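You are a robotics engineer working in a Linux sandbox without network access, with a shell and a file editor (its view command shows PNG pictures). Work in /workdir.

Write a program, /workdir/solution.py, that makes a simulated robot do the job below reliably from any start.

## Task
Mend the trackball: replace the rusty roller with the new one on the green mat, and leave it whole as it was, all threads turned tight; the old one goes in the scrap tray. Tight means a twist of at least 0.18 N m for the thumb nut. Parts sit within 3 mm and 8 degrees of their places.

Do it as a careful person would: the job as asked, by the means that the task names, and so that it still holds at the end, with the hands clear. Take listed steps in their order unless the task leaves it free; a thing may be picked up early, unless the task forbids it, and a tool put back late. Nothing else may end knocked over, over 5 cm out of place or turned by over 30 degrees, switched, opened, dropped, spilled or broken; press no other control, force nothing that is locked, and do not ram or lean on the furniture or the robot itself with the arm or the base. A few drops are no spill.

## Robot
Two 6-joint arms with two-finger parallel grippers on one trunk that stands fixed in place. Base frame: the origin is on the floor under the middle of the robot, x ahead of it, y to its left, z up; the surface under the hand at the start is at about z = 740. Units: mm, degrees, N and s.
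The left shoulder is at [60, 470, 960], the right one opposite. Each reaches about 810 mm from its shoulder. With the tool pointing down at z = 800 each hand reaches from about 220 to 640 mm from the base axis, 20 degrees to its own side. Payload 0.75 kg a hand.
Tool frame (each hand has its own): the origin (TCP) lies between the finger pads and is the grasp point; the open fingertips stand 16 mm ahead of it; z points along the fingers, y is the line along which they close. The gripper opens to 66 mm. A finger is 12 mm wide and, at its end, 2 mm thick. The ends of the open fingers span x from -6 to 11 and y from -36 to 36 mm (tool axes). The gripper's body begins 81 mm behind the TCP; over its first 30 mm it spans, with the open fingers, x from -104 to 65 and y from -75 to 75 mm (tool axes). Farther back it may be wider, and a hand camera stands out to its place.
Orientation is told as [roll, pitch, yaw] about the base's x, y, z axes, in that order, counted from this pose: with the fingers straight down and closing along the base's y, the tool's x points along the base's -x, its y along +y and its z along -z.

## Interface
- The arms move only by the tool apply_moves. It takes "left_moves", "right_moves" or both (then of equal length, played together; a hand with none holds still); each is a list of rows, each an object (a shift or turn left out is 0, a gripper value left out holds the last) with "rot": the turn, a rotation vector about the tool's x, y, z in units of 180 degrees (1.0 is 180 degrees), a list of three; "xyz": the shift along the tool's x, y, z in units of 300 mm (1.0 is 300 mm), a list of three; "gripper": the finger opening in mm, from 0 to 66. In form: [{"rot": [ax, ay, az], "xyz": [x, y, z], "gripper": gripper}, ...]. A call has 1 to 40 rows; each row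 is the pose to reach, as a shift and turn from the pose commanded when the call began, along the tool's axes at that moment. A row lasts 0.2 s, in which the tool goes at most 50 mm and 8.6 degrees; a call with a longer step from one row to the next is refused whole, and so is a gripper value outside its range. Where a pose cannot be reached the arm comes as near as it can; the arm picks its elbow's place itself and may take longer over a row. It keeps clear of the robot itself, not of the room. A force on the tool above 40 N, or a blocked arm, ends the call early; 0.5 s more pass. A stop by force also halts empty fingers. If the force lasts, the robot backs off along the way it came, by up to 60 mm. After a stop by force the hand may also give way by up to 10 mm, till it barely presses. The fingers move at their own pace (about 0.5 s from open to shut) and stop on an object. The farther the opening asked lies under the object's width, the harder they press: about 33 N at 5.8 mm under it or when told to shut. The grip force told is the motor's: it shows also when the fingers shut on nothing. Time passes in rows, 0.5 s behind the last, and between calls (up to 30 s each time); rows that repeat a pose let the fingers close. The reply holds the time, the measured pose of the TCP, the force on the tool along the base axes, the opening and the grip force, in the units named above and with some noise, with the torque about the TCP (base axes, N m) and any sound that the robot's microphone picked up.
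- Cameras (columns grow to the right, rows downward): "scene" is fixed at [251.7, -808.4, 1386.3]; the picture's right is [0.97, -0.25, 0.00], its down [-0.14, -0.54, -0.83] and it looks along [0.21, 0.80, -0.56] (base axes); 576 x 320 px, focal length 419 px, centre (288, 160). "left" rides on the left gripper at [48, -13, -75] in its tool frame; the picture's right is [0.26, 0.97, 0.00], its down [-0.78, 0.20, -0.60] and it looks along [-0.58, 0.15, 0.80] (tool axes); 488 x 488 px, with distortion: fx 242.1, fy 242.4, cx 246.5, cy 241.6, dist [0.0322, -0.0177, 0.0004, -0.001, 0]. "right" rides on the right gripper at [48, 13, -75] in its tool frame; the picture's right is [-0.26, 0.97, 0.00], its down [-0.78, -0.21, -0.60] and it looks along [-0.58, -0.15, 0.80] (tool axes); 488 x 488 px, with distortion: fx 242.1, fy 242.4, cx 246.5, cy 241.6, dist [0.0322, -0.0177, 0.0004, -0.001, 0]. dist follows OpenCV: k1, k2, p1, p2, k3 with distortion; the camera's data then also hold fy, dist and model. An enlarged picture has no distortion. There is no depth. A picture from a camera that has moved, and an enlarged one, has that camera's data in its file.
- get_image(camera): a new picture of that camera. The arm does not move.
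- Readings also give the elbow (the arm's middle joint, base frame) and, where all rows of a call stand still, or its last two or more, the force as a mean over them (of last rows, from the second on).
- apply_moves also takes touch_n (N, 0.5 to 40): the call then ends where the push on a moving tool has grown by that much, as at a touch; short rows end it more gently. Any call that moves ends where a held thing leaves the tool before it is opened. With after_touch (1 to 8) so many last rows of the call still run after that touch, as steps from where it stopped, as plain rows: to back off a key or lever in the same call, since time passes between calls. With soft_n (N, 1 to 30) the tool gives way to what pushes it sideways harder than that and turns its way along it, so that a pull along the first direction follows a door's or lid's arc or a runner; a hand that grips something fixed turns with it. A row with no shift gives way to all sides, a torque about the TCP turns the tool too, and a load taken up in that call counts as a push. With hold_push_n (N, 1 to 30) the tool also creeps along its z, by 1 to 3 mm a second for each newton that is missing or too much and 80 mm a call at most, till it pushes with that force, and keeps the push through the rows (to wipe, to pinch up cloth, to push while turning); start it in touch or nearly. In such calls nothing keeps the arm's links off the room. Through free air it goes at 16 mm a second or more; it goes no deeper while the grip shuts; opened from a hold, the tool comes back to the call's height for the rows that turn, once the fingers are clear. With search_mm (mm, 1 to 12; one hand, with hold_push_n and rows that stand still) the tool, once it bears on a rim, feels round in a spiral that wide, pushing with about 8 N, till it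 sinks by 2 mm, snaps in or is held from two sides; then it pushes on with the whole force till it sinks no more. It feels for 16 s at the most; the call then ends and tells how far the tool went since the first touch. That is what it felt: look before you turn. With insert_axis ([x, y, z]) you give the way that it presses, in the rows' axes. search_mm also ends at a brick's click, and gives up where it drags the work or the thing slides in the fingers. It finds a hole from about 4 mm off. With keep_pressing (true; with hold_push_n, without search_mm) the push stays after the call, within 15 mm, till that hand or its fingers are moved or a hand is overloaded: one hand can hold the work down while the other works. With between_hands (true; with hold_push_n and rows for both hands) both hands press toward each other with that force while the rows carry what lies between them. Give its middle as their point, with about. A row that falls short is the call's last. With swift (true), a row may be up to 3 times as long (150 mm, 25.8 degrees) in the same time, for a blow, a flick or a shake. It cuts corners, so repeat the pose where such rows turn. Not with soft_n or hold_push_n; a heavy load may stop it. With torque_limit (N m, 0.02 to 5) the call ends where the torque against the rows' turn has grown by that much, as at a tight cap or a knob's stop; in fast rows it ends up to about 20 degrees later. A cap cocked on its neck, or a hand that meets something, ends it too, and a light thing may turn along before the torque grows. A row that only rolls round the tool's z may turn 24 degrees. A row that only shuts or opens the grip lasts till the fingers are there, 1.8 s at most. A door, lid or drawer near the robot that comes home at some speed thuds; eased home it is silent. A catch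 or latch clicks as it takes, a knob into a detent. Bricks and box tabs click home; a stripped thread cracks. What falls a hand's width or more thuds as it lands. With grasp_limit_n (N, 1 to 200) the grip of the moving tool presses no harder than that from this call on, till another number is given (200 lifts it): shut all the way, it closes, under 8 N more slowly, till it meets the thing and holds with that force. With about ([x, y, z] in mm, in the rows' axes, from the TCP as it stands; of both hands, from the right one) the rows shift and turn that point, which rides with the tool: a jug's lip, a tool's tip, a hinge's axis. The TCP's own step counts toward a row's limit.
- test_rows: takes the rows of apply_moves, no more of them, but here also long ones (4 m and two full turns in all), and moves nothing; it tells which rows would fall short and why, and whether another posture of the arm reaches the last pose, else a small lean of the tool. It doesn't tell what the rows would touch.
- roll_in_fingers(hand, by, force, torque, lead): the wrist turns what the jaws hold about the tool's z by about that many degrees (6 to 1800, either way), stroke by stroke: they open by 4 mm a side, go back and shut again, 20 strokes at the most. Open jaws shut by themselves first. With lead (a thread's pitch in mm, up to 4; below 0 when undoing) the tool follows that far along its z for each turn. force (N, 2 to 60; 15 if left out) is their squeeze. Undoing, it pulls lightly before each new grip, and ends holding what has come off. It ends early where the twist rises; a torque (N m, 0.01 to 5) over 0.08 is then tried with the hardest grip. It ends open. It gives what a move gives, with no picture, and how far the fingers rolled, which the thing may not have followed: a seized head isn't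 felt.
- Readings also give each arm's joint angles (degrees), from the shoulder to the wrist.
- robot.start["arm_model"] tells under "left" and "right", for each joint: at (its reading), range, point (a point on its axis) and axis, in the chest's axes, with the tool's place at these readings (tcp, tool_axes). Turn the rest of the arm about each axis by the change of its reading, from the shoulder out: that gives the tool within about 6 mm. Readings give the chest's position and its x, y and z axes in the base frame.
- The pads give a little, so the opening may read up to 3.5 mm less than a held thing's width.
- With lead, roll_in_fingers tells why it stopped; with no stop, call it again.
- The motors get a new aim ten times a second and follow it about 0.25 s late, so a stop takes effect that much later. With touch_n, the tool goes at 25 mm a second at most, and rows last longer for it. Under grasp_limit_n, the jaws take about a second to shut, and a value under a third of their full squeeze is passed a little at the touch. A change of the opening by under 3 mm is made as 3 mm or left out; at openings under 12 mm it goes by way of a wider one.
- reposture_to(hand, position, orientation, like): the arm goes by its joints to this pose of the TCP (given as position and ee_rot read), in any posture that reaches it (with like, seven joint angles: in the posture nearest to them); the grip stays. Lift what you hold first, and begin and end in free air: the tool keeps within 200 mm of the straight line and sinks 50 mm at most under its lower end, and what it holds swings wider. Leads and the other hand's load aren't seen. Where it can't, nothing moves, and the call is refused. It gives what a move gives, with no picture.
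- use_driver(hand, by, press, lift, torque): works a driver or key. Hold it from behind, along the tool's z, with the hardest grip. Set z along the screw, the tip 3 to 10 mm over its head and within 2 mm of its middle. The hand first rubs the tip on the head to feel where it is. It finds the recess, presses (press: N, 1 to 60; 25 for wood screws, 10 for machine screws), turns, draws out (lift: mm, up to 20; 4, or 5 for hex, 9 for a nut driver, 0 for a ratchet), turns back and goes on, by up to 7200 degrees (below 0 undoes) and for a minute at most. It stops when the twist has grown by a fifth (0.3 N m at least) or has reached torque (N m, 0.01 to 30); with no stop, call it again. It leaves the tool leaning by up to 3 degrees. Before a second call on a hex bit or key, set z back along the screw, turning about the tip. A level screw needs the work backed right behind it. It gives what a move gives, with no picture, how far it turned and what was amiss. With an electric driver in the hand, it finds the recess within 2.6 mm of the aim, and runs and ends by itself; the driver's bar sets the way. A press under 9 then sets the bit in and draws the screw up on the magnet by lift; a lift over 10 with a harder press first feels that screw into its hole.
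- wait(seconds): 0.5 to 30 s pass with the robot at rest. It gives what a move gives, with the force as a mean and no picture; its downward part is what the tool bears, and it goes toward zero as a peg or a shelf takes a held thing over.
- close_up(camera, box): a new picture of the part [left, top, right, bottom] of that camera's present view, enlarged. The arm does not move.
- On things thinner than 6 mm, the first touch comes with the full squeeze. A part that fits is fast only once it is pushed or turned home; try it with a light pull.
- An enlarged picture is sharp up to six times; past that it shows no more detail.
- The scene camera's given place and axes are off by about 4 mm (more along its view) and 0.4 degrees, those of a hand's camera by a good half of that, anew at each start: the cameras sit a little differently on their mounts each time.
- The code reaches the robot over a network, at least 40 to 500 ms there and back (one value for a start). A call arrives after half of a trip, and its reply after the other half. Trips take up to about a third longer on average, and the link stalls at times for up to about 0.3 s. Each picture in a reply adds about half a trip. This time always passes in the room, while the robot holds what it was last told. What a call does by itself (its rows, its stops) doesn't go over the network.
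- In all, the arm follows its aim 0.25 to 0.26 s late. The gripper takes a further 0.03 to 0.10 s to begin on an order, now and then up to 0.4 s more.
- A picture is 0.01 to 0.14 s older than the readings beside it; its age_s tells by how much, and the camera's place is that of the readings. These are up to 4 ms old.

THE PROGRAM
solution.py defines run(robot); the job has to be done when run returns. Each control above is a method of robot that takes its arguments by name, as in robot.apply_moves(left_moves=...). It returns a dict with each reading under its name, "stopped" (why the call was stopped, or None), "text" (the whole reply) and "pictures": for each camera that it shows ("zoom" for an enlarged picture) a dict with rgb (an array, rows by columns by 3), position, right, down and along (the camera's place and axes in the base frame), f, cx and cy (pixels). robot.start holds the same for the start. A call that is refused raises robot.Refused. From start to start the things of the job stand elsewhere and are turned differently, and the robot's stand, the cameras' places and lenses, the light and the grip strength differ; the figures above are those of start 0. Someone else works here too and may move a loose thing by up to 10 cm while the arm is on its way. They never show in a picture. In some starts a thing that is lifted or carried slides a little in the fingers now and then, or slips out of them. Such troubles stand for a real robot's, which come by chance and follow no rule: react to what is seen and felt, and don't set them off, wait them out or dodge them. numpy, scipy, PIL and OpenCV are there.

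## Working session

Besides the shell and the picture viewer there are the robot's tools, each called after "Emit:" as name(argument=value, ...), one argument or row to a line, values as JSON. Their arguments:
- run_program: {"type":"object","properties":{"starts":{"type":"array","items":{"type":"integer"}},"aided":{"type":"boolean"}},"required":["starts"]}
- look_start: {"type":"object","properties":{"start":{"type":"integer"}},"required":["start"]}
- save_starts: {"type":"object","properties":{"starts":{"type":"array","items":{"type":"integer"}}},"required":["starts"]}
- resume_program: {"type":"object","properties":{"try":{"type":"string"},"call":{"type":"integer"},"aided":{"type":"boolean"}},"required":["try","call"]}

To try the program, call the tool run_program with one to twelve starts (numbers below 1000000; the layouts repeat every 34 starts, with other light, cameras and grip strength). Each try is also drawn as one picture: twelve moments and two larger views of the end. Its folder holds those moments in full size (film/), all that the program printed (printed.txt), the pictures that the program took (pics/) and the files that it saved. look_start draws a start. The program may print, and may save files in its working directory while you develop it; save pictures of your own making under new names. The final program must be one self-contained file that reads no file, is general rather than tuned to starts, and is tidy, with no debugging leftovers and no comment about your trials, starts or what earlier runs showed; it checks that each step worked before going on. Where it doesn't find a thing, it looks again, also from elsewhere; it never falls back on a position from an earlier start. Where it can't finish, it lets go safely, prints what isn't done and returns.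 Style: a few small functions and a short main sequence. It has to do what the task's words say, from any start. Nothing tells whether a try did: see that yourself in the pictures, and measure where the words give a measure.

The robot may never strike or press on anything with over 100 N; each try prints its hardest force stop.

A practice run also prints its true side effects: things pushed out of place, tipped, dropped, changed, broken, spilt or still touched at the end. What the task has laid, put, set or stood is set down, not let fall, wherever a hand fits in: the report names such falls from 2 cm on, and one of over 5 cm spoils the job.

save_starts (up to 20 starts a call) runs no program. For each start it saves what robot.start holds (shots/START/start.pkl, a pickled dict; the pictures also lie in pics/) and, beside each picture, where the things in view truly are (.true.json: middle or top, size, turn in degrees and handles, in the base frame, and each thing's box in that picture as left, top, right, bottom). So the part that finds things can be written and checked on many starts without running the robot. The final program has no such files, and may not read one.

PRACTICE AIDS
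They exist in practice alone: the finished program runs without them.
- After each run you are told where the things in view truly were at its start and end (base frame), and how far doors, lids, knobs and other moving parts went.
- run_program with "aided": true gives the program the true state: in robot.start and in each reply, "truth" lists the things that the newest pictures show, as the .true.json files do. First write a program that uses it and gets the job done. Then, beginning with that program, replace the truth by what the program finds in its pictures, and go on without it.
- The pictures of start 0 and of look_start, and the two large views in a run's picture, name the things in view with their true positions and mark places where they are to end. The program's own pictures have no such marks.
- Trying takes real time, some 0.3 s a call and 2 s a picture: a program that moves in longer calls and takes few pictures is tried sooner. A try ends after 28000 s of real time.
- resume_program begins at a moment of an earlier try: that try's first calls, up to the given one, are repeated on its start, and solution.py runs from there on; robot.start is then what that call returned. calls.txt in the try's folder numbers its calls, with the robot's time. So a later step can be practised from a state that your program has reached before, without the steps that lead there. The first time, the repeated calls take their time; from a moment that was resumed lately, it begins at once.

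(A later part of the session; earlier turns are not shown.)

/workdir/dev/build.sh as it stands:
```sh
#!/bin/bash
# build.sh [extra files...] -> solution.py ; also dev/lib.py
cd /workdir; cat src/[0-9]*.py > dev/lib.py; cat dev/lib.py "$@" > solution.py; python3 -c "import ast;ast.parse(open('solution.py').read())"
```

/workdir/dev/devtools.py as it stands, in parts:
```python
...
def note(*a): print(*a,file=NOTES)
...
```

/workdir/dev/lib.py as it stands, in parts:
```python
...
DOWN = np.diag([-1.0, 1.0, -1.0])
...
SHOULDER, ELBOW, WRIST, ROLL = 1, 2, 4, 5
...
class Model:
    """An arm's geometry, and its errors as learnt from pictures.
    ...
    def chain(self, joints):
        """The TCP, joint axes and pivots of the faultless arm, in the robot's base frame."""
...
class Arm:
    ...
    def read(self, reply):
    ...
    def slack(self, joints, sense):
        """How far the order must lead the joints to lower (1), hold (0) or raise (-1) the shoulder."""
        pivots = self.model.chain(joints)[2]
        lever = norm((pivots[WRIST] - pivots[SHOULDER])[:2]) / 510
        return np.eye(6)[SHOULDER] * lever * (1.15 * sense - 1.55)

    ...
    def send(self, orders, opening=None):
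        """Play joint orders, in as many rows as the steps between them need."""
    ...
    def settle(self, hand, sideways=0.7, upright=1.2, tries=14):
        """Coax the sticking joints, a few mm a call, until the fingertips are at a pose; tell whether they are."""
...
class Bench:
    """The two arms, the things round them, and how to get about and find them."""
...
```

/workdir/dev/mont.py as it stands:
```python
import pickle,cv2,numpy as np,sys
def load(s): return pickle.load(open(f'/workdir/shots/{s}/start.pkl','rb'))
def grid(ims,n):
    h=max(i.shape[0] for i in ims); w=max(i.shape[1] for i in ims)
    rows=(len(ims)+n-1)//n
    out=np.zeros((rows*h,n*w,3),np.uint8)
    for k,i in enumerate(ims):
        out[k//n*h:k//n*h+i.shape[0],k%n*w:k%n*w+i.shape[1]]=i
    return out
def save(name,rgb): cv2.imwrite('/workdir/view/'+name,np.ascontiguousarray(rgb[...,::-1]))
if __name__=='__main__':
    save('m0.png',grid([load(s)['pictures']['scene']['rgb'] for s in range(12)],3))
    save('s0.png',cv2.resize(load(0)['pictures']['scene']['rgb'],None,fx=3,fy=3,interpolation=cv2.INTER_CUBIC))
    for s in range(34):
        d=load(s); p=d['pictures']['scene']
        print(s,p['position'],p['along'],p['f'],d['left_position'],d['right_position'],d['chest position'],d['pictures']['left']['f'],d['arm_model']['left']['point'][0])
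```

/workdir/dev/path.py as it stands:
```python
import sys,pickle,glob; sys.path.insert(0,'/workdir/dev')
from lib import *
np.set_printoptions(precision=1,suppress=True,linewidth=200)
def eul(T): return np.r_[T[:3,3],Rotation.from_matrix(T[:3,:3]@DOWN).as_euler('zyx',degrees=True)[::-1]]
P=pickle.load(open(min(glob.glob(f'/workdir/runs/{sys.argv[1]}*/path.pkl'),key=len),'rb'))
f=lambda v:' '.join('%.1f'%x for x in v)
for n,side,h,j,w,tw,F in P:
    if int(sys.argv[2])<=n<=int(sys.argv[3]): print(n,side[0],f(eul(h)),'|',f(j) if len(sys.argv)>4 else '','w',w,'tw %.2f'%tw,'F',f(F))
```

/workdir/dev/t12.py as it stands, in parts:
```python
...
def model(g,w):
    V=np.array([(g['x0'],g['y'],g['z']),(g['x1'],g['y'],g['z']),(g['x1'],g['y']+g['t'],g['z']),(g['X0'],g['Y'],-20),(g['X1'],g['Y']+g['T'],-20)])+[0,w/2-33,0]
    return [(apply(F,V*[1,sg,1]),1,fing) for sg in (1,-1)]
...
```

```bash
cd /workdir; for s in 11 23 30 2; do echo == $s; grep -E 'TROUBLE|PINPOINT|  !|END' runs/026_start$s/notes.txt | cut -c1-200 | head -30; done; grep -n -m1 -B22 -A12 TROUBLE runs/026_start11/notes.txt | cut -c1-180
```

```text
== 11
  PINPOINT 53 scrap tray 0.0 -> [  38.6 -160.    10.3]
TROUBLE 440 the scrap tray is not where it was
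TROUBLE 485 the scrap tray is not where it was
TROUBLE 526 the scrap tray is not where it was
TROUBLE 571 the scrap tray is not where it was
TROUBLE 618 the scrap tray is not where it was
TROUBLE 662 the scrap tray is not where it was
TROUBLE 729 the rusty roller is not in its place
END 737 cpu 106 looks 120
== 23
  PINPOINT 54 scrap tray 0.0 -> [ 109.9 -148.9    6.2]
  PINPOINT 64 new roller -6.5 -> [-181.8 -123.5   -9.6]
  PINPOINT 416 rusty roller 11.188546215259656 -> [ 102.8 -150.     4. ]
END 993 cpu 130 looks 176
== 30
  PINPOINT 54 scrap tray -6.5 -> [-138.     5.3   -0.9]
TROUBLE 218 the fingers do not get round the thumb nut
TROUBLE 399 the fingers do not get round the thumb nut
TROUBLE 429 the fingers do not get round the thumb nut
   ! 571 ['stopped in row 3 (left hand): the held thing left the tool; the commanded pose is now the measured one']
TROUBLE 571 the left arm was stopped: stopped in row 3 (left hand): the held thing left the tool; the commanded pose is now the measured one
   ! 612 ['stopped in row 5 (left hand): the held thing left the tool; the commanded pose is now the measured one']
TROUBLE 612 the left arm was stopped: stopped in row 5 (left hand): the held thing left the tool; the commanded pose is now the measured one
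TROUBLE 715 the cover is nowhere to be seen
TROUBLE 811 the cover is nowhere to be seen
TROUBLE 911 the cover is nowhere to be seen
TROUBLE 1015 the cover is nowhere to be seen
TROUBLE 1115 the cover is nowhere to be seen
END 1116 cpu 286 looks 353
== 2
END 925 cpu 134 looks 175
105-surround 354 ball l
106-  see 357 ball  [32.2 -1.5 13.8 -1.4] true [32.  -1.  39.5] -88.0 0
107-  settle 359 +14 () False [-0.3  0.4 -1.4  0.4  0.2  0. ]
108-take 373 ball l
109-  settle 374 +8 (2, 4, 8) True [ 0.   0.6 -2.9 -0.1 -0.2 -0. ]
110-  width 49.5 grasp [  0.9  -1.5  20.9  -7.5  -4.3 -60.2]
111-set_down 382 l
112-  see 400 ball  [ 84.9 139.6   5.4  14.6] true [ 85.  140.   29.5] -72.0 4
113-  see 404 ball  [ 85.  139.9   5.2  15.1] true [ 85.  140.   29.5] -72.0 4
114-  see 407 case  [31.9 -1.4  0.1  1.7] true [32.  -1.  30.5] -88.0 0
115-bring 407 rusty roller l
116-  see 410 scrap tray  [  37.4 -161.5   10.3  -40. ] true [  40.  -161.    11.5] 139.0 0
117-  see 412 rusty roller  [  18.8   20.9   15.9 -146.3] true [18.  21.  22.5] 32.0 11
118-  -> right cost 1.8 save 0.2 [ -0.2   0.    2.4  -0.    3.  180. ]
119-surround 412 rusty roller r
120-  see 415 rusty roller  [  18.5   21.4   15.9 -148.3] true [18.  21.  22.5] 32.0 11
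121-  settle 417 +14 () True [ 0.   0.   0.   0.3 -0.2  0. ]
122-take 431 rusty roller r
123-  width 10.8 grasp [  -0.4   -0.     2.7   -0.1    3.4 -180. ]
124-set_down 436 r
125-  hold 440 True [  -0.4   -0.     2.7   -0.1    3.4 -180. ] at [  36.1 -160.9   45.6] true [  36.  -161.    52.5] 50.0 8
126-  see 440 scrap tray  NOT FOUND true [  40.  -161.    11.5] 139.0 0
127:TROUBLE 440 the scrap tray is not where it was
128-free_hand 440 r
129-  -> right cost 1.9 save 0.0 [  -0.4   -0.     2.7   -0.1    3.4 -180. ]
130-set_down 444 r
131-bring 460 rusty roller r
132-  see 463 scrap tray  [  37.4 -162.    10.3  -40. ] true [  40.  -161.    11.5] 139.0 0
133-  see 465 rusty roller  [-103.  -114.1    0.  -121.9] true [-103.  -115.     7.5] 60.0 6
134-  -> right cost 1.4 save 0.0 [  0.   0.   4.  -0.   0. 180.]
135-surround 465 rusty roller r
136-  see 467 rusty roller  [-102.9 -113.9    0.  -119.9] true [-103.  -115.     7.5] 60.0 6
137-take 475 rusty roller r
138-  width 10.8 grasp [   0.7   -0.     3.8   -0.1   -0.  -179.9]
139-set_down 482 r
```

```bash
cd /workdir; grep -n -m1 -B14 -A14 TROUBLE runs/026_start30/notes.txt | cut -c1-180; ls runs/026_start30 | head -150 | tr '\n' ' ' | sed 's/look_0//g; s/.png//g'
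```

```text
51-surround 166 thumb nut l
52-  see 168 thumb nut  [-17.3  47.9  57.    1.3] true [-18.   48.   63.5] -112.0 0
53-take 174 thumb nut l
54-  width 23.9 grasp [ -0.    0.    2.9   0.    0.1 -40. ]
55-set_down 182 l
56-  see 196 thumb nut  [ -99.6 -105.9   -0.5  -14.8] true [-100.  -106.     7.5] -128.0 0
57-take_off 196 thumb nut cover l
58-  see 198 cover  [30.4 -0.2 47.  -0. ] true [30.   0.  52.5] -90.0 0
59-  see 200 cover  [30.4 -0.5 46.9 -0.1] true [30.   0.  52.5] -90.0 0
60-  meas 200 thumb nut [ 78.7 -48.6  50.2  -0.1] true [ 78.  -48.   57.5] -90.0 0
61-  -> left cost 18.8 save 0.0 [  0.5  -0.4   4.8  -5.8  -6.9 -40.3]
62-surround 200 thumb nut l
63-  see 202 thumb nut  [ 78.8 -48.4  50.   -0.7] true [ 78.  -48.   57.5] -90.0 0
64-  settle 204 +14 () False [ 1.6 -0.9  5.7 -0.1 -0.  -0. ]
65:TROUBLE 218 the fingers do not get round the thumb nut
66-free_hand 218 l
67-  settle 219 +8 (2, 4) True [-0.2 -0.2 -2.4 -0.1 -0.1  0.1]
68-take_off 228 thumb nut cover l
69-  see 230 cover  [30.2 -0.2 47.2  0. ] true [30.   0.  52.5] -90.0 0
70-  see 232 cover  [30.4 -0.5 46.8 -0. ] true [30.   0.  52.5] -90.0 0
71-  meas 232 thumb nut [ 78.9 -48.6  49.9  -0. ] true [ 78.  -48.   57.5] -90.0 0
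72-  -> left cost 20.4 save 0.0 [  0.5  -0.4   4.8  -5.8  -6.9 -40.3]
73-surround 232 thumb nut l
74-  see 234 thumb nut  [ 78.9 -48.2  49.8  -1. ] true [ 78.  -48.   57.5] -90.0 0
75-  settle 239 +14 () False [-0.8 -0.3  0.8  0.1 -0.1 -0.1]
76-spin 254 thumb nut l
77-  meas 256 thumb nut none true [ 81.  -49.   58.5] 115.0 0
78-  meas 260 thumb nut none true [ 80.  -49.   58.5] -92.0 0
79-  meas 265 thumb nut none true [ 80.  -49.   58.5] 60.0 0
calls.txt film film log.pkl 001 002 007 009 011 013 015 017 019 021 024 026 028 030 032 034 036 038 041 043 045 047 050 054 057 060 064 067 070 074 077 080 084 087 089 091 104 106 110 113 117 121 125 129 136 138 140 144 148 152 160 162 164 166 168 196 198 200 202 230 232 234 256 260 265 270 275 281 286 293 299 301 304 310 316 319 327 332 338 348 355 371 373 375 377 379 410 412 414 440 442 444 470 473 475 478 488 495 515 517 519 521 523 552 554 556 559 581 583 585 587 589 591 593 596 622 624 626 628 630 632 634 636 638 640 642 644 646 648 650 652 654 656 658 660 662 664 666 669 671 673 676 678 680 682 684 
```

```bash
cd /workdir; python3 dev/path.py 026_start30 202 220 j | cut -c1-190; python3 dev/path.py 026_start30 379 400 | cut -c1-160; awk '/^put_aside 55/,/^free_hand 612/' runs/026_start30/notes.txt | cut -c1-170; python3 dev/path.py 026_start30 565 572; python3 dev/path.py 026_start30 602 613
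```

```text
203 l 78.2 -46.6 64.0 -5.5 -6.4 -41.1 | 38.8 57.1 42.1 1.3 69.8 1.5 w 37.9 tw -0.03 F 6.7 -5.6 1.4
204 l 80.2 -49.2 70.7 -6.1 -6.8 -41.2 | 38.8 57.0 41.1 1.5 70.2 1.5 w 37.9 tw -0.03 F -7.1 5.7 -1.2
205 l 79.3 -48.4 68.1 -5.7 -6.7 -40.7 | 38.9 57.1 41.4 1.2 70.1 2.1 w 37.9 tw -0.02 F -16.7 14.2 -2.6
206 l 79.1 -48.0 65.3 -5.7 -6.6 -41.0 | 38.8 57.2 41.6 1.2 69.8 1.8 w 37.9 tw -0.03 F -16.9 14.4 -1.5
207 l 78.8 -49.5 60.9 -5.7 -6.7 -41.0 | 39.0 57.6 41.7 1.2 69.3 1.9 w 37.9 tw 0.03 F -14.4 12.1 -1.6
208 l 80.1 -51.0 61.4 -5.9 -6.9 -41.1 | 39.0 58.0 40.9 1.2 69.4 1.9 w 37.9 tw -0.03 F -18.4 14.3 -0.2
209 l 79.1 -49.8 52.3 -5.4 -6.3 -41.0 | 39.0 58.9 40.7 1.2 69.4 1.9 w 37.9 tw -0.02 F 15.8 -12.5 0.4
210 l 79.1 -49.4 52.6 -5.4 -6.4 -41.0 | 39.0 58.8 41.0 1.1 69.3 1.9 w 37.9 tw 0.02 F 10.7 -9.7 -0.5
211 l 78.8 -48.2 52.1 -5.3 -6.4 -41.0 | 38.9 58.6 41.4 1.1 69.1 1.9 w 37.9 tw -0.01 F 21.7 -17.1 1.8
212 l 77.9 -47.8 52.6 -5.3 -6.1 -40.9 | 38.9 58.4 41.7 1.3 69.2 1.8 w 37.9 tw 0.05 F 3.8 -3.7 -3.0
213 l 79.5 -48.6 56.8 -5.6 -6.6 -41.0 | 38.9 58.1 41.5 1.2 69.1 1.8 w 37.9 tw 0.03 F -14.9 11.2 -4.0
214 l 79.9 -48.4 56.7 -5.5 -6.6 -41.0 | 38.9 58.2 41.3 1.1 69.3 1.8 w 37.9 tw 0.04 F -19.2 13.5 -0.8
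215 l 79.8 -48.2 52.1 -5.6 -6.4 -41.1 | 38.8 58.6 41.5 1.3 68.8 1.6 w 37.9 tw -0.01 F 13.5 -9.5 0.0
216 l 78.7 -48.4 51.9 -5.7 -6.4 -41.1 | 38.8 58.3 42.1 1.4 68.5 1.6 w 37.8 tw 0.04 F 21.6 -17.2 1.8
217 l 78.7 -48.1 55.3 -5.6 -6.4 -41.0 | 38.8 58.1 41.8 1.3 69.0 1.7 w 37.9 tw -0.02 F -13.5 11.1 -2.9
218 l 81.0 -49.7 60.4 -5.9 -6.8 -41.1 | 38.8 58.1 40.9 1.3 69.4 1.7 w 37.9 tw -0.01 F 0.3 -0.2 1.0
219 l 80.9 -49.8 61.3 -5.9 -6.8 -41.1 | 38.8 58.0 40.9 1.3 69.5 1.6 w 49.9 tw -0.05 F -20.3 16.1 -0.9
220 l 81.0 -49.6 60.0 -6.0 -7.0 -41.1 | 38.8 57.8 41.6 1.3 68.9 1.7 w 49.9 tw 0.07 F 15.1 -12.1 -0.2
380 l 80.6 -48.6 67.9 -5.0 -6.5 -38.8 |  w 38.0 tw -0.04 F -5.1 5.3 -4.0
381 l 84.4 -52.1 81.0 -5.8 -7.3 -38.5 |  w 38.0 tw -0.02 F -2.7 3.4 2.7
382 l 81.5 -50.1 67.2 -4.8 -6.2 -38.4 |  w 38.0 tw -0.03 F 7.1 -3.6 -1.3
383 l 84.2 -52.7 74.3 -5.4 -6.9 -38.7 |  w 38.0 tw 0.01 F -13.8 11.1 -2.7
384 l 84.3 -52.8 74.2 -5.4 -6.9 -38.7 |  w 38.0 tw -0.02 F -7.5 6.9 0.8
385 l 81.9 -51.4 73.8 -5.0 -6.3 -38.7 |  w 38.0 tw -0.01 F -13.8 10.3 0.8
386 l 82.0 -50.7 65.7 -4.6 -5.9 -38.6 |  w 38.0 tw -0.03 F 11.8 -9.8 0.6
387 l 80.5 -49.7 54.6 -4.0 -5.3 -38.2 |  w 38.0 tw -0.00 F -7.7 6.0 -2.4
388 l 83.2 -51.4 58.5 -4.5 -5.8 -38.7 |  w 38.0 tw 0.06 F 18.7 -16.0 0.2
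389 l 80.9 -48.9 52.5 -4.0 -5.3 -38.3 |  w 38.0 tw -0.04 F -0.6 -0.2 -5.1
390 l 84.4 -52.0 62.8 -4.7 -6.2 -38.4 |  w 38.0 tw 0.01 F -0.5 0.7 -2.2
391 l 81.6 -50.3 57.0 -4.2 -5.5 -38.6 |  w 38.0 tw 0.02 F 22.7 -18.7 -1.5
392 l 83.6 -51.2 66.4 -4.6 -6.0 -38.7 |  w 38.0 tw -0.03 F -14.8 12.4 -2.5
393 l 81.4 -49.4 54.6 -3.9 -5.3 -38.6 |  w 38.0 tw 0.01 F 11.2 -7.6 -0.7
394 l 82.0 -50.5 58.4 -4.3 -5.6 -38.6 |  w 38.0 tw 0.00 F 17.3 -13.7 0.2
395 l 80.3 -49.5 55.6 -4.1 -5.2 -38.3 |  w 38.0 tw -0.00 F 20.2 -15.7 -0.6
396 l 81.8 -50.3 58.7 -4.4 -5.7 -38.4 |  w 38.0 tw 0.06 F 0.9 -1.3 -1.1
397 l 82.3 -50.7 64.0 -4.5 -5.8 -38.4 |  w 38.0 tw -0.03 F -14.3 12.6 -1.1
398 l 81.6 -48.5 53.1 -4.0 -5.2 -38.8 |  w 38.0 tw 0.02 F -14.2 11.2 -2.3
399 l 82.0 -49.2 54.0 -4.1 -5.3 -38.3 |  w 38.0 tw -0.05 F -7.3 6.8 -1.5
400 l 82.2 -49.4 54.3 -4.2 -5.4 -38.3 |  w 50.0 tw -0.02 F -5.1 4.3 -2.1
put_aside 552 cover l
  see 554 cover  [32.5 -5.  47.3  2.5] true [33.  -5.  52.5] -88.0 0
  -> left cost 0.0 save 0.0 [  0.   0.   5.  -0.   0. -45.]
surround 556 cover l
  see 559 cover  [32.7 -5.  47.3  2.4] true [33.  -5.  52.5] -88.0 0
take 565 cover l
   ! 571 ['stopped in row 3 (left hand): the held thing left the tool; the commanded pose is now the measured one']
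TROUBLE 571 the left arm was stopped: stopped in row 3 (left hand): the held thing left the tool; the commanded pose is now the measured one
free_hand 571 l
put_aside 579 cover l
  see 581 cover  NOT FOUND true [32.  -5.  52.5] -87.0 0
  see 583 cover  NOT FOUND true [32.  -5.  52.5] -87.0 0
  see 587 cover  [32.3 -4.7 47.1  2.6] true [32.  -5.  52.5] -87.0 0
  see 589 cover  [32.4 -5.  47.   2.5] true [32.  -5.  52.5] -87.0 0
  see 591 cover  [32.4 -4.6 47.2  2.5] true [32.  -5.  52.5] -87.0 0
  -> left cost 0.0 save 0.0 [  0.   0.   5.  -0.   0. -45.]
surround 593 cover l
  see 596 cover  [32.4 -4.9 47.1  2.6] true [32.  -5.  52.5] -87.0 0
take 601 cover l
  settle 602 +8 (2, 4, 8) True [-0.9  0.5  0.8  0.1  0.1  0.1]
  width 56.0 grasp [ -1.    1.    4.2   0.3   0.3 -45.1]
set_down 610 l
   ! 612 ['stopped in row 5 (left hand): the held thing left the tool; the commanded pose is now the measured one']
TROUBLE 612 the left arm was stopped: stopped in row 5 (left hand): the held thing left the tool; the commanded pose is now the measured one
free_hand 612 l
565 l 32.3 -4.5 52.6 0.2 0.3 -42.3 |  w 66.0 tw 0.03 F -3.9 3.3 -1.7
566 l 32.5 -4.6 52.7 0.2 0.3 -42.4 |  w 56.0 tw 0.01 F 8.0 -6.0 0.8
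567 l 32.3 -4.8 54.7 0.3 0.3 -42.4 |  w 56.0 tw 0.04 F -4.4 3.9 -2.8
568 l 32.5 -5.2 55.4 0.2 0.3 -42.3 |  w 56.0 tw 0.01 F 14.8 -12.5 -1.7
569 l 32.3 -4.9 58.7 0.2 0.3 -42.5 |  w 56.0 tw 0.02 F -6.5 3.8 -3.4
570 l 32.3 -5.1 61.4 0.1 0.2 -42.5 |  w 56.0 tw 0.03 F 5.3 -4.4 -2.8
571 l 31.7 -4.5 64.7 0.3 0.4 -42.5 |  w 0.0 tw -0.01 F 3.6 -3.5 0.8
572 l 31.7 -4.4 64.7 0.3 0.4 -42.5 |  w 0.0 tw -0.02 F 0.6 -0.8 -0.7
602 l 31.2 -4.2 51.2 0.3 0.4 -42.4 |  w 56.0 tw 0.03 F -7.5 5.8 -0.6
603 l 30.8 -4.3 51.8 0.2 0.5 -42.4 |  w 56.0 tw 0.05 F 4.5 -3.1 0.0
604 l 31.6 -4.5 55.2 0.2 0.3 -42.5 |  w 56.0 tw 0.08 F -3.8 2.9 -4.0
605 l 31.0 -4.4 58.6 0.2 0.2 -42.5 |  w 56.2 tw 0.01 F 13.9 -11.2 -1.0
606 l 30.8 -4.2 62.6 0.4 0.4 -42.3 |  w 56.0 tw -0.01 F 0.2 -0.5 -3.6
607 l 31.2 -4.0 63.3 0.5 0.4 -42.3 |  w 56.0 tw 0.05 F -2.4 1.6 -3.3
608 l 31.2 -4.2 64.6 0.5 0.3 -42.3 |  w 56.0 tw -0.02 F 11.3 -8.9 -2.2
609 l 30.6 -4.4 65.8 0.3 0.6 -42.4 |  w 56.0 tw 0.01 F 12.1 -9.5 -3.8
610 l 30.3 -3.7 71.0 0.4 0.5 -42.4 |  w 56.0 tw 0.04 F -2.3 1.2 -4.2
611 l 28.5 -2.1 78.0 0.8 1.0 -42.4 |  w 56.0 tw -0.00 F -1.8 0.7 -4.0
612 l -9.7 100.0 80.0 0.5 0.7 -30.3 |  w 0.0 tw -0.02 F -8.9 5.6 -1.2
613 l -9.6 99.9 80.0 0.5 0.7 -30.3 |  w 0.0 tw 0.01 F 0.5 -0.2 -0.2
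```

```bash
cd /workdir; cat dev/z.py; cat > dev/m.py <<'EOF'
import sys,cv2,numpy as np,glob
run=sys.argv[1]; size=int(sys.argv[2]); ims=[]
for n in sys.argv[3:]:
    r=run
    if ':' in n: r,n=n.split(':')
    im=cv2.resize(cv2.imread(f'/workdir/runs/{r}/look_{int(n):04d}.png'),(size,size),interpolation=cv2.INTER_AREA); cv2.putText(im,n,(3,14),0,.5,(255,0,255),1); ims.append(im)
k=max(1,1500//size); k=min(k,len(ims))
while len(ims)%k: ims.append(ims[0]*0)
cv2.imwrite('/workdir/view/a.png',np.vstack([np.hstack(ims[i:i+k]) for i in range(0,len(ims),k)]))
EOF
python3 dev/m.py 026_start30 488 256 299 559 622 624 640
```

```text
from vt import *
# z.py run half size n...
S=shots(sys.argv[1]); half=float(sys.argv[2]); size=int(sys.argv[3])
save('a.png',tile([crop(S[int(n)],[],np.array([246,min(244,max(half,195.))]),half,size) for n in sys.argv[4:]],max(1,1600//size)))
```

View /workdir/view/a.png

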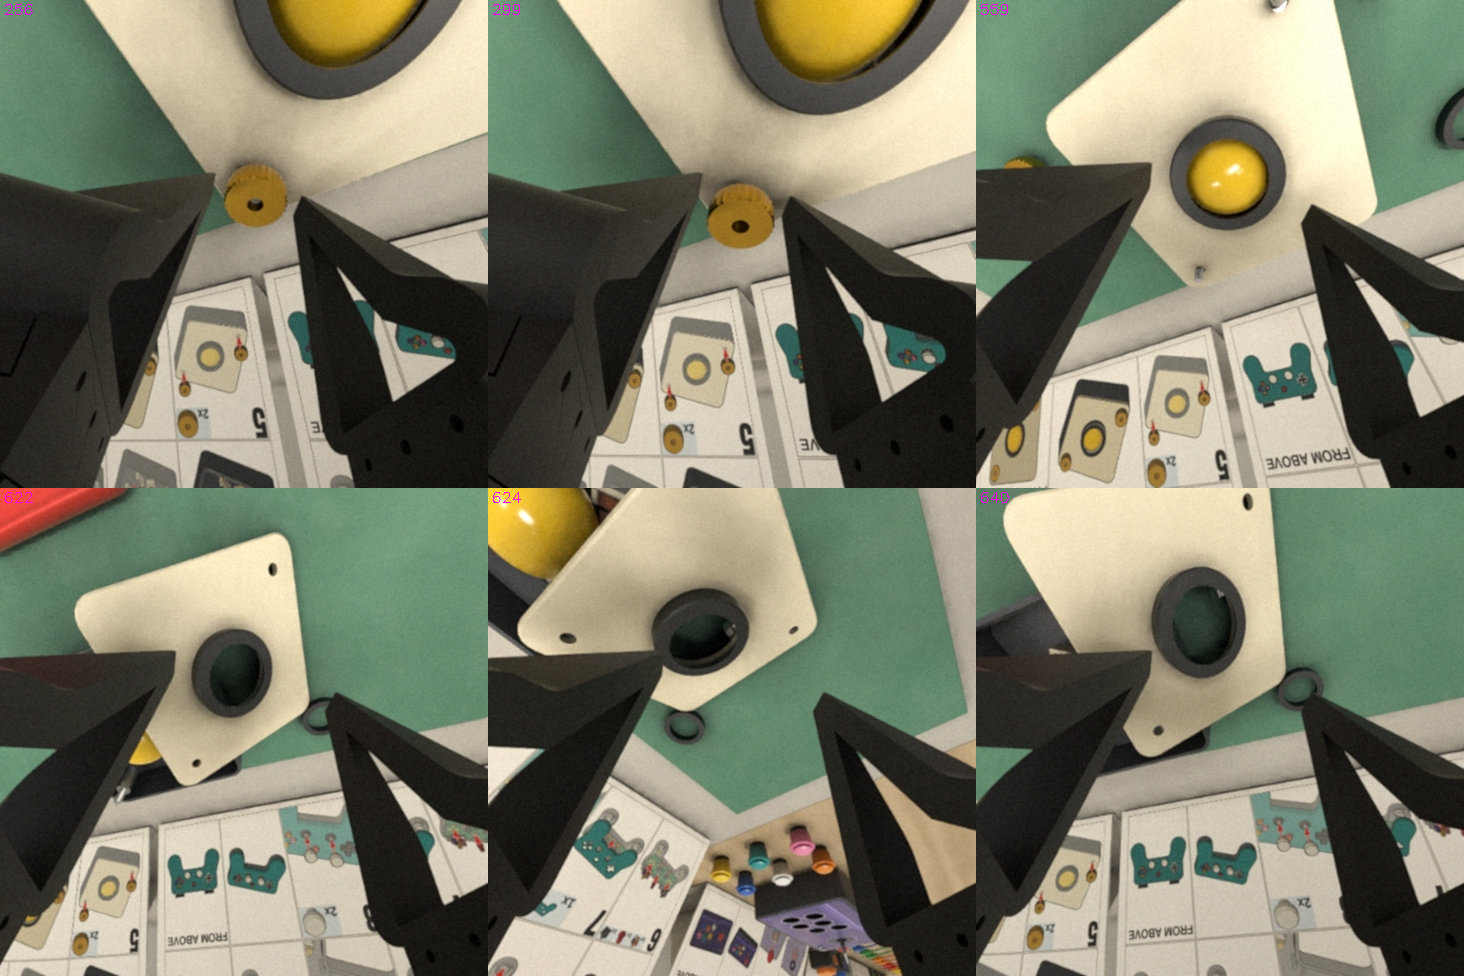

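```bash
cd /workdir; cat > dev/t45.py <<'EOF'
from vt import *
run=sys.argv[1]; Z=pickle.load(open(f'/workdir/runs/{run}/snaps.pkl','rb')); start,log=pickle.load(open(f'/workdir/runs/{run}/log.pkl','rb'))
for n in range(int(sys.argv[2]),int(sys.argv[3])):
    z0,z1=Z[n-1][0],Z[n][0]; k=z1['arm']; a0,a1=z0['arms'][k][1],z1['arms'][k][1]
    if a1['order'] is None or a0['order'] is None: continue
    print(n,'dOrder',(a1['order']-a0['order'])[:5],'lead0',(a1['order']-a0['joints'])[:5],'moved',(a1['joints']-a0['joints'])[:5],'dt %.1f'%(log[n-1][2].get('time',0)-log[n-2][2].get('time',0)))
EOF
cd dev; python3 t45.py 026_start30 204 219; echo; python3 t45.py 026_start30 382 400
```

```text
204 dOrder [ 0.05 -0.52 -0.3   0.06 -0.02] lead0 [ 0.17 -1.92 -0.96  0.01  0.19] moved [ 0.01 -0.11 -1.    0.19  0.44] dt 1.5
205 dOrder [ 0.04  0.27  0.22 -0.05 -0.19] lead0 [ 0.2  -1.54  0.25 -0.22 -0.43] moved [ 0.08  0.08  0.3  -0.26 -0.09] dt 1.4
206 dOrder [ 0.02  0.26  0.14  0.02 -0.39] lead0 [ 0.14 -1.37  0.09  0.05 -0.73] moved [-0.01  0.15  0.24 -0.02 -0.28] dt 1.5
207 dOrder [ 0.02  0.26  0.11  0.05 -0.46] lead0 [ 0.17 -1.26 -0.05  0.12 -0.9 ] moved [ 0.13  0.41  0.06 -0.   -0.56] dt 1.5
208 dOrder [-0.05  0.25  0.16 -0.05 -0.36] lead0 [-0.01 -1.42  0.06  0.07 -0.7 ] moved [ 0.03  0.35 -0.77 -0.01  0.15] dt 1.4
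209 dOrder [-0.06  0.15  0.32 -0.07 -0.06] lead0 [-0.1  -1.62  1.14  0.01 -0.91] moved [-0.03  0.97 -0.21  0.01 -0.02] dt 1.5
210 dOrder [-0.05 -0.08 -0.13 -0.05  0.19] lead0 [-0.13 -2.67  1.23 -0.06 -0.7 ] moved [ 0.   -0.16  0.26 -0.1  -0.14] dt 1.5
211 dOrder [-0.04 -0.06  0.01 -0.    0.14] lead0 [-0.17 -2.57  0.98  0.04 -0.42] moved [-0.05 -0.18  0.44 -0.04 -0.16] dt 1.5
212 dOrder [-0.01 -0.06 -0.08  0.06  0.05] lead0 [-0.13 -2.46  0.46  0.14 -0.21] moved [-0.05 -0.18  0.23  0.21  0.13] dt 1.4
213 dOrder [-0.    0.01 -0.14 -0.02 -0.16] lead0 [-0.08 -2.27  0.09 -0.09 -0.49] moved [-0.02 -0.32 -0.12 -0.07 -0.09] dt 1.5
214 dOrder [ 0.01  0.3   0.11  0.03 -0.21] lead0 [-0.05 -1.65  0.32  0.01 -0.61] moved [-0.    0.11 -0.21 -0.1   0.16] dt 1.5
215 dOrder [ 0.02  0.1   0.13  0.09 -0.2 ] lead0 [-0.03 -1.66  0.66  0.2  -0.97] moved [-0.07  0.35  0.2   0.18 -0.47] dt 1.4
216 dOrder [ 0.04 -0.17 -0.04  0.05  0.17] lead0 [ 0.09 -2.18  0.42  0.06 -0.33] moved [ 0.03 -0.27  0.57  0.15 -0.34] dt 1.5
217 dOrder [ 0.01 -0.15 -0.12 -0.06  0.1 ] lead0 [ 0.07 -2.06 -0.27 -0.15  0.1 ] moved [ 0.01 -0.21 -0.25 -0.11  0.53] dt 1.4
218 dOrder [ 0.02  0.08 -0.01 -0.01 -0.23] lead0 [ 0.08 -1.77 -0.03 -0.04 -0.66] moved [ 0.   -0.01 -0.91 -0.05  0.4 ] dt 1.5

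382 dOrder [ 0.03  0.13  0.04 -0.02  0.18] lead0 [ 0.15 -1.69  1.6  -0.1  -0.94] moved [ 0.09  1.34 -0.13 -0.15  0.25] dt 1.4
383 dOrder [ 0.   -0.06 -0.61  0.    0.17] lead0 [ 0.06 -3.09  1.11  0.05 -1.02] moved [ 0.01 -0.17 -0.93  0.05  0.16] dt 1.4
384 dOrder [-0.01  1.14 -0.51 -0.02  0.41] lead0 [ 0.04 -1.78  1.54 -0.02 -0.77] moved [ 0.    0.04 -0.04  0.   -0.01] dt 1.5
385 dOrder [-0.01  0.03 -0.04 -0.03  0.44] lead0 [ 0.02 -1.78  1.54 -0.04 -0.32] moved [ 0.01  0.06 -0.12  0.08  0.84] dt 1.4
386 dOrder [-0.02  0.21 -0.13 -0.07 -0.3 ] lead0 [-0.01 -1.63  1.52 -0.19 -1.46] moved [-0.02  1.29 -1.04 -0.07  0.39] dt 1.6
387 dOrder [-0.    1.26 -1.   -0.01  0.24] lead0 [ 0.01 -1.66  1.56 -0.13 -1.61] moved [ 0.03  1.09 -0.09 -0.04 -0.19] dt 1.4
388 dOrder [-0.01 -0.15 -0.49 -0.03  0.15] lead0 [-0.04 -2.89  1.16 -0.12 -1.27] moved [-0.06  0.02 -0.73  0.05 -0.03] dt 1.4
389 dOrder [ 0.01 -0.1  -0.44  0.    0.3 ] lead0 [ 0.03 -3.01  1.45 -0.17 -0.94] moved [-0.   -0.06  1.22 -0.09 -0.45] dt 1.6
390 dOrder [ 0.02 -0.09 -0.05  0.05 -0.1 ] lead0 [ 0.06 -3.04  0.18 -0.03 -0.6 ] moved [ 0.01 -0.29 -1.32 -0.01  0.46] dt 1.4
391 dOrder [0.02 0.1  0.2  0.04 0.13] lead0 [ 0.06 -2.65  1.69  0.03 -0.92] moved [ 0.02  0.2   0.66  0.07 -0.02] dt 1.5
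392 dOrder [-0.   -0.12  0.07  0.    0.07] lead0 [ 0.04 -2.97  1.1  -0.03 -0.83] moved [-0.04 -0.42 -0.93 -0.02  0.79] dt 1.4
393 dOrder [ 0.02  0.8  -0.35  0.05  0.26] lead0 [ 0.11 -1.75  1.68  0.03 -1.36] moved [ 0.03  0.82  0.57 -0.07 -0.46] dt 1.5
394 dOrder [ 0.01 -0.21  0.01  0.06 -0.  ] lead0 [ 0.09 -2.78  1.12  0.17 -0.9 ] moved [ 0.01 -0.3  -0.1   0.08 -0.  ] dt 1.4
395 dOrder [ 0.   -0.13  0.14  0.01  0.03] lead0 [ 0.08 -2.61  1.36  0.09 -0.87] moved [-0.   -0.19  0.87  0.1  -0.33] dt 1.4
396 dOrder [-0.   -0.19 -0.06 -0.05 -0.11] lead0 [ 0.09 -2.61  0.42 -0.07 -0.66] moved [-0.01 -0.29  0.02 -0.07 -0.27] dt 1.5
397 dOrder [ 0.01 -0.11  0.13 -0.01 -0.04] lead0 [ 0.1  -2.43  0.53 -0.   -0.43] moved [-0.   -0.22 -0.56 -0.01  0.65] dt 1.4
398 dOrder [ 0.01  0.52  0.38 -0.   -0.38] lead0 [ 0.11 -1.69  1.47  0.   -1.46] moved [-0.11  1.01  0.04  0.01 -0.27] dt 1.5
399 dOrder [ 0.06 -0.17 -0.25  0.09 -0.07] lead0 [ 0.29 -2.86  1.18  0.08 -1.26] moved [ 0.02 -0.05 -0.07  0.   -0.09] dt 1.4
```

```bash
cd /workdir; cat > dev/t46.py <<'EOF'
from vt import *
rows=[]
for d in sorted(glob.glob('/workdir/runs/023_*')+glob.glob('/workdir/runs/026_*')):
    Z=pickle.load(open(d+'/snaps.pkl','rb')); start,log=pickle.load(open(d+'/log.pkl','rb'))
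    for n in range(50,len(log)):
        name,kw,r=log[n-1]
        if name!='apply_moves' or n not in Z or n-1 not in Z: continue
        R=list(kw.values())[0]
        if len(R)!=3 or 'xyz' not in R[0] or R[0]['xyz']!=R[1]['xyz'] or 'gripper' in R[0]: continue
        z0,z1=Z[n-1][0],Z[n][0]; k=0 if 'left_moves' in kw else 1; a0,a1=z0['arms'][k][1],z1['arms'][k][1]
        if a1['order'] is None or a0['order'] is None or np.abs(a1['order']-a0['order']).max()>2: continue
        m=Model.__new__(Model); m.__dict__.update(z0['arms'][k][0])
        T0,ax,pv=m.chain(a0['joints']); T1=m.chain(a1['joints'])[0]
        kick=np.sign(round((T0[:3,:3]@(np.array(R[2]['xyz'])-R[0]['xyz']))[2]*300))
        rows.append(np.r_[norm(pv[WRIST]-pv[SHOULDER]),kick,a0['joints'],a1['order']-a0['joints'],a1['joints']-a0['joints'],T1[2,3]-T0[2,3],k,n,int(d.split('start')[1])])
rows=np.array(rows); np.save('/tmp/settle.npy',rows)
for lo,hi in [(0,450),(450,500),(500,530),(530,550),(550,565),(565,575),(575,585),(585,592),(592,610)]:
    q=rows[(rows[:,0]>=lo)&(rows[:,0]<hi)]
    if len(q)<5: continue
    out=f'{lo}-{hi} n={len(q)} elbow {q[:,4].mean():.0f}'
    for kick in (-1,0,1):
        s=q[q[:,1]==kick]
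        if len(s): out+=f' | k{kick} n={len(s)} sh {s[:,15].mean():.2f}±{s[:,15].std():.2f} el {s[:,16].mean():.2f}±{s[:,16].std():.2f} lead {s[:,10].mean():.2f}'
    print(out)
EOF
cd dev; python3 t46.py
```

```text
0-450 n=645 elbow 107 | k-1 n=306 sh -0.35±0.19 el -0.03±0.08 lead -0.42 | k0 n=53 sh -0.00±0.02 el -0.00±0.07 lead -0.14 | k1 n=286 sh 0.31±0.20 el 0.05±0.13 lead -0.13
450-500 n=960 elbow 87 | k-1 n=374 sh -0.27±0.20 el -0.10±0.24 lead -0.38 | k0 n=102 sh -0.01±0.02 el -0.02±0.11 lead -0.34 | k1 n=484 sh 0.17±0.19 el -0.03±0.25 lead -0.07
500-530 n=451 elbow 74 | k-1 n=177 sh -0.29±0.19 el -0.12±0.33 lead -0.41 | k0 n=54 sh -0.01±0.02 el -0.02±0.16 lead -0.40 | k1 n=220 sh 0.25±0.19 el 0.07±0.17 lead -0.30
530-550 n=469 elbow 66 | k-1 n=182 sh -0.27±0.19 el -0.07±0.16 lead -0.46 | k0 n=86 sh -0.01±0.02 el -0.01±0.11 lead -0.33 | k1 n=201 sh 0.25±0.23 el 0.07±0.23 lead -0.26
550-565 n=629 elbow 58 | k-1 n=253 sh -0.23±0.20 el -0.09±0.26 lead -0.54 | k0 n=104 sh -0.01±0.02 el -0.01±0.19 lead -0.45 | k1 n=272 sh 0.20±0.22 el 0.11±0.30 lead -0.15
565-575 n=174 elbow 52 | k-1 n=63 sh -0.25±0.21 el -0.05±0.30 lead -0.42 | k0 n=29 sh -0.02±0.02 el -0.03±0.19 lead -0.44 | k1 n=82 sh 0.26±0.22 el 0.08±0.29 lead -0.09
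575-585 n=470 elbow 44 | k-1 n=212 sh -0.23±0.25 el -0.06±0.44 lead -0.45 | k0 n=48 sh -0.01±0.04 el 0.01±0.37 lead -0.36 | k1 n=210 sh 0.18±0.24 el 0.05±0.44 lead -0.34
585-592 n=844 elbow 39 | k-1 n=349 sh -0.25±0.26 el -0.04±0.52 lead -0.41 | k0 n=114 sh -0.01±0.04 el -0.11±0.34 lead -0.65 | k1 n=381 sh 0.23±0.28 el 0.12±0.52 lead -0.19
592-610 n=194 elbow 34 | k-1 n=107 sh -0.21±0.28 el -0.09±0.72 lead 0.34 | k0 n=16 sh 0.01±0.23 el 0.05±0.74 lead 0.62 | k1 n=71 sh 0.45±0.54 el 0.11±0.73 lead 0.25
```

```bash
cd /workdir; cat > dev/t47.py <<'EOF'
from vt import *
for run in sys.argv[1:]:
    Z=pickle.load(open(f'/workdir/runs/{run}/snaps.pkl','rb')); out=[]
    for n in sorted(Z):
        z=Z[n][0]; k=z['arm']
        if k: continue
        a=z['arms'][k][1]
        if a['order'] is None: continue
        m=Model.__new__(Model); m.__dict__.update(z['arms'][k][0])
        s=[norm(p[WRIST]-p[SHOULDER]) for p in (m.chain(a['order'])[2],m.chain(a['joints'])[2])]
        out.append(np.r_[n,s[1],s[0]-s[1],a['order']-a['joints']])
    out=np.array(out); print(run)
    for i in range(0,len(out)-10,20): print(out[i:i+20].mean(0))
EOF
cd dev; python3 t47.py 026_start30 | head -36
```

```text
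026_start30
[ 15.2  450.81   0.19  -0.    -1.21  -0.04   0.01  -0.12  -0.01]
[ 50.5  468.42   0.36  -0.02  -1.27  -0.11   0.    -0.13   0.06]
[ 70.5  527.15   0.34  -0.05  -1.55  -0.02  -0.    -0.15   0.03]
[ 90.5  513.5    0.3   -0.04  -1.72   0.01   0.01  -0.21  -0.01]
[110.5  470.88   0.93  -0.03  -1.44  -0.28  -0.    -0.06  -0.09]
[130.5  471.13   0.4   -0.03  -1.37  -0.12  -0.04  -0.19  -0.13]
[150.5  480.49   0.74  -0.01  -1.44  -0.25  -0.01  -0.14  -0.06]
[170.5  492.36  -0.02   0.03  -1.67   0.    -0.05  -0.18   0.1 ]
[190.5  540.81   0.58   0.07  -1.66  -0.23  -0.04  -0.11   0.09]
[210.5  585.4   -0.52   0.04  -2.     0.39   0.01  -0.49  -0.04]
[230.5  585.2   -0.82   0.05  -2.28   0.68   0.04  -0.62   0.05]
[250.5  584.81  -0.33   0.08  -1.69   0.24   0.01  -0.46   0.07]
[270.5  584.35  -0.59   0.03  -1.86   0.42  -0.04  -0.42  -0.07]
[290.5  584.65  -0.89  -0.02  -1.95   0.63  -0.03  -0.55  -0.11]
[310.5  584.37  -0.61  -0.05  -1.82   0.44   0.02  -0.54  -0.16]
[330.5  584.88  -0.71   0.01  -1.93   0.51  -0.04  -0.52   0.02]
[350.5  585.91  -1.14   0.05  -2.05   0.84  -0.02  -0.72   0.04]
[370.5  588.56  -1.07   0.01  -2.4    0.9   -0.02  -0.63   0.06]
[390.5  593.52  -1.53   0.09  -2.57   1.39  -0.02  -1.06   0.1 ]
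[410.5  590.11  -1.23   0.09  -2.43   1.09  -0.02  -0.85   0.09]
[430.5  593.48  -1.88   0.05  -2.68   1.96  -0.02  -1.27   0.03]
[450.5  591.15  -1.15   0.08  -2.3    1.01  -0.03  -0.86   0.07]
[470.5  590.77  -1.14   0.06  -1.99   0.95  -0.04  -0.78   0.02]
[490.5  591.64  -1.62   0.05  -2.13   1.38  -0.05  -1.08   0.05]
[510.5  593.18  -1.67   0.05  -2.64   1.64  -0.02  -1.19   0.13]
[530.5  589.99  -1.25   0.03  -2.22   1.11  -0.05  -1.     0.16]
[550.5  557.51  -0.77   0.07  -1.97   0.4   -0.03  -0.46   0.04]
[570.5  555.6    0.3    0.04  -1.75  -0.14  -0.03  -0.16   0.03]
[590.5  541.61   0.61  -0.    -1.47  -0.29   0.03  -0.11  -0.05]
[610.5  514.83   0.83  -0.    -1.76  -0.27  -0.01   0.05   0.03]
[630.5  487.26   0.52   0.02  -1.32  -0.18  -0.01  -0.16   0.05]
[650.5  476.41   0.37   0.02  -1.36  -0.2    0.03  -0.15   0.07]
[675.4  504.54   1.07   0.03  -1.27  -0.23  -0.01  -0.12   0.11]
[697.5  491.7    0.78   0.01  -1.25  -0.35  -0.03  -0.08   0.02]
[724.15 481.93   1.37   0.01  -1.21  -0.44   0.02   0.03  -0.03]
```

```bash
cd /workdir; cat > dev/e14.py <<'EOF'
def experiment(robot):
    np.set_printoptions(precision=2)
    bench=Bench(robot); arm=bench.arms[0]; E=np.eye(6)
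    for el in (60,42,35):
        q=np.array([38.8,50+(41-el)*.45,el,1.3,0,1.5]); q[4]=169-q[1]-q[2]
        arm.send([q+arm.slack(q,0)]*3); note('elbow',el,'stretch',norm(np.diff(arm.model.chain(q)[2][[SHOULDER,WRIST]],axis=0)),arm.joints-q)
        for i in range(10):
            s=(-1)**i
            arm.send([q+arm.slack(q,s)]*2+[q+arm.slack(q,0)]); note(' kick',s,arm.joints-q)
        for i in range(2):
            arm.send([q+arm.slack(q,0)]*3); note(' still',arm.joints-q)
        for d in (.2,.4,.6,.8,1,.8,.6,.4,.2,0,-.2,-.4,-.6,-.3,0):
            arm.send([q+d*E[2]+arm.slack(q,0)]*3); note(' el',d,arm.joints-q)
        tcp=arm.model.chain(arm.order)[0]; angles=Rotation.from_matrix(tcp[:3,:3]@DOWN).as_euler("xyz",degrees=True)
        t=arm.reply['time']
        arm.read(robot.reposture_to(hand=arm.side,position=tcp[:3,3].tolist(),orientation=angles.tolist(),like=np.insert(arm.order,2,0).tolist())); note(' abs',arm.joints-q,arm.reply['time']-t)
EOF
dev/build.sh dev/devtools.py dev/e14.py
```

```text
(no output)
```

Emit:
run_program(
  starts=[30],
  aided=true,
)

```text
start 30: the program ran to its end; ended at 129 s after 90 calls; force stops 0; side effects: none; picture: runs/027_start30/film.png
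truly, at the start (base frame, mm): roller middle [444.0, 226.0, 753.0], turned -175.0 degrees; yellow ball middle [495.0, 130.0, 786.0], turned -90.0 degrees; trackball cover middle [495.0, 130.0, 799.0], turned -90.0 degrees; thumb nut middle [447.0, 178.0, 804.0], turned -90.0 degrees; thumb nut middle [543.0, 82.0, 804.0], turned -90.0 degrees; scrap tray top [327.0, 136.0, 751.0], turned -89.0 degrees; scrap tray middle [326.0, 136.0, 758.0], turned -89.0 degrees; pink arcade button middle [555.0, 510.0, 756.0], turned 90.0 degrees; trackball case middle [495.0, 130.0, 777.0], turned -90.0 degrees; green mat middle [465.0, 130.0, 751.0], turned -90.0 degrees; teal arcade button middle [627.0, 510.0, 756.0], turned 90.0 degrees; yellow cloth middle [453.0, -297.0, 759.0], its own corners [[495.0, -399.0, 741.0], [479.0, -291.0, 741.0], [344.0, -209.0, 742.0], [531.0, -293.0, 742.0]], 25% lying open; white arcade button middle [627.0, 578.0, 756.0], turned 90.0 degrees; gamepad leaflet middle [769.0, 240.0, 873.0], turned -90.0 degrees; yellow arcade button middle [699.0, 510.0, 756.0], turned 90.0 degrees
truly, at the end (base frame, mm): roller middle [444.0, 226.0, 753.0], turned -175.0 degrees; yellow ball middle [495.0, 130.0, 786.0], turned -90.0 degrees; trackball cover middle [495.0, 130.0, 799.0], turned -90.0 degrees; thumb nut middle [447.0, 178.0, 804.0], turned -90.0 degrees; scrap tray top [327.0, 136.0, 751.0], turned -89.0 degrees; trackball case middle [495.0, 130.0, 777.0], turned -90.0 degrees; green mat middle [465.0, 130.0, 751.0], turned -90.0 degrees; scrap tray middle [326.0, 136.0, 758.0], turned -89.0 degrees; gamepad leaflet middle [769.0, 240.0, 873.0], turned -90.0 degrees; trackball leaflet middle [769.0, -195.0, 873.0], turned -90.0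 degrees; yellow cloth middle [453.0, -297.0, 759.0], its own corners [[495.0, -399.0, 741.0], [479.0, -291.0, 741.0], [344.0, -209.0, 742.0], [531.0, -293.0, 742.0]], 25% lying open; pink arcade button middle [555.0, 510.0, 756.0], turned 90.0 degrees
```

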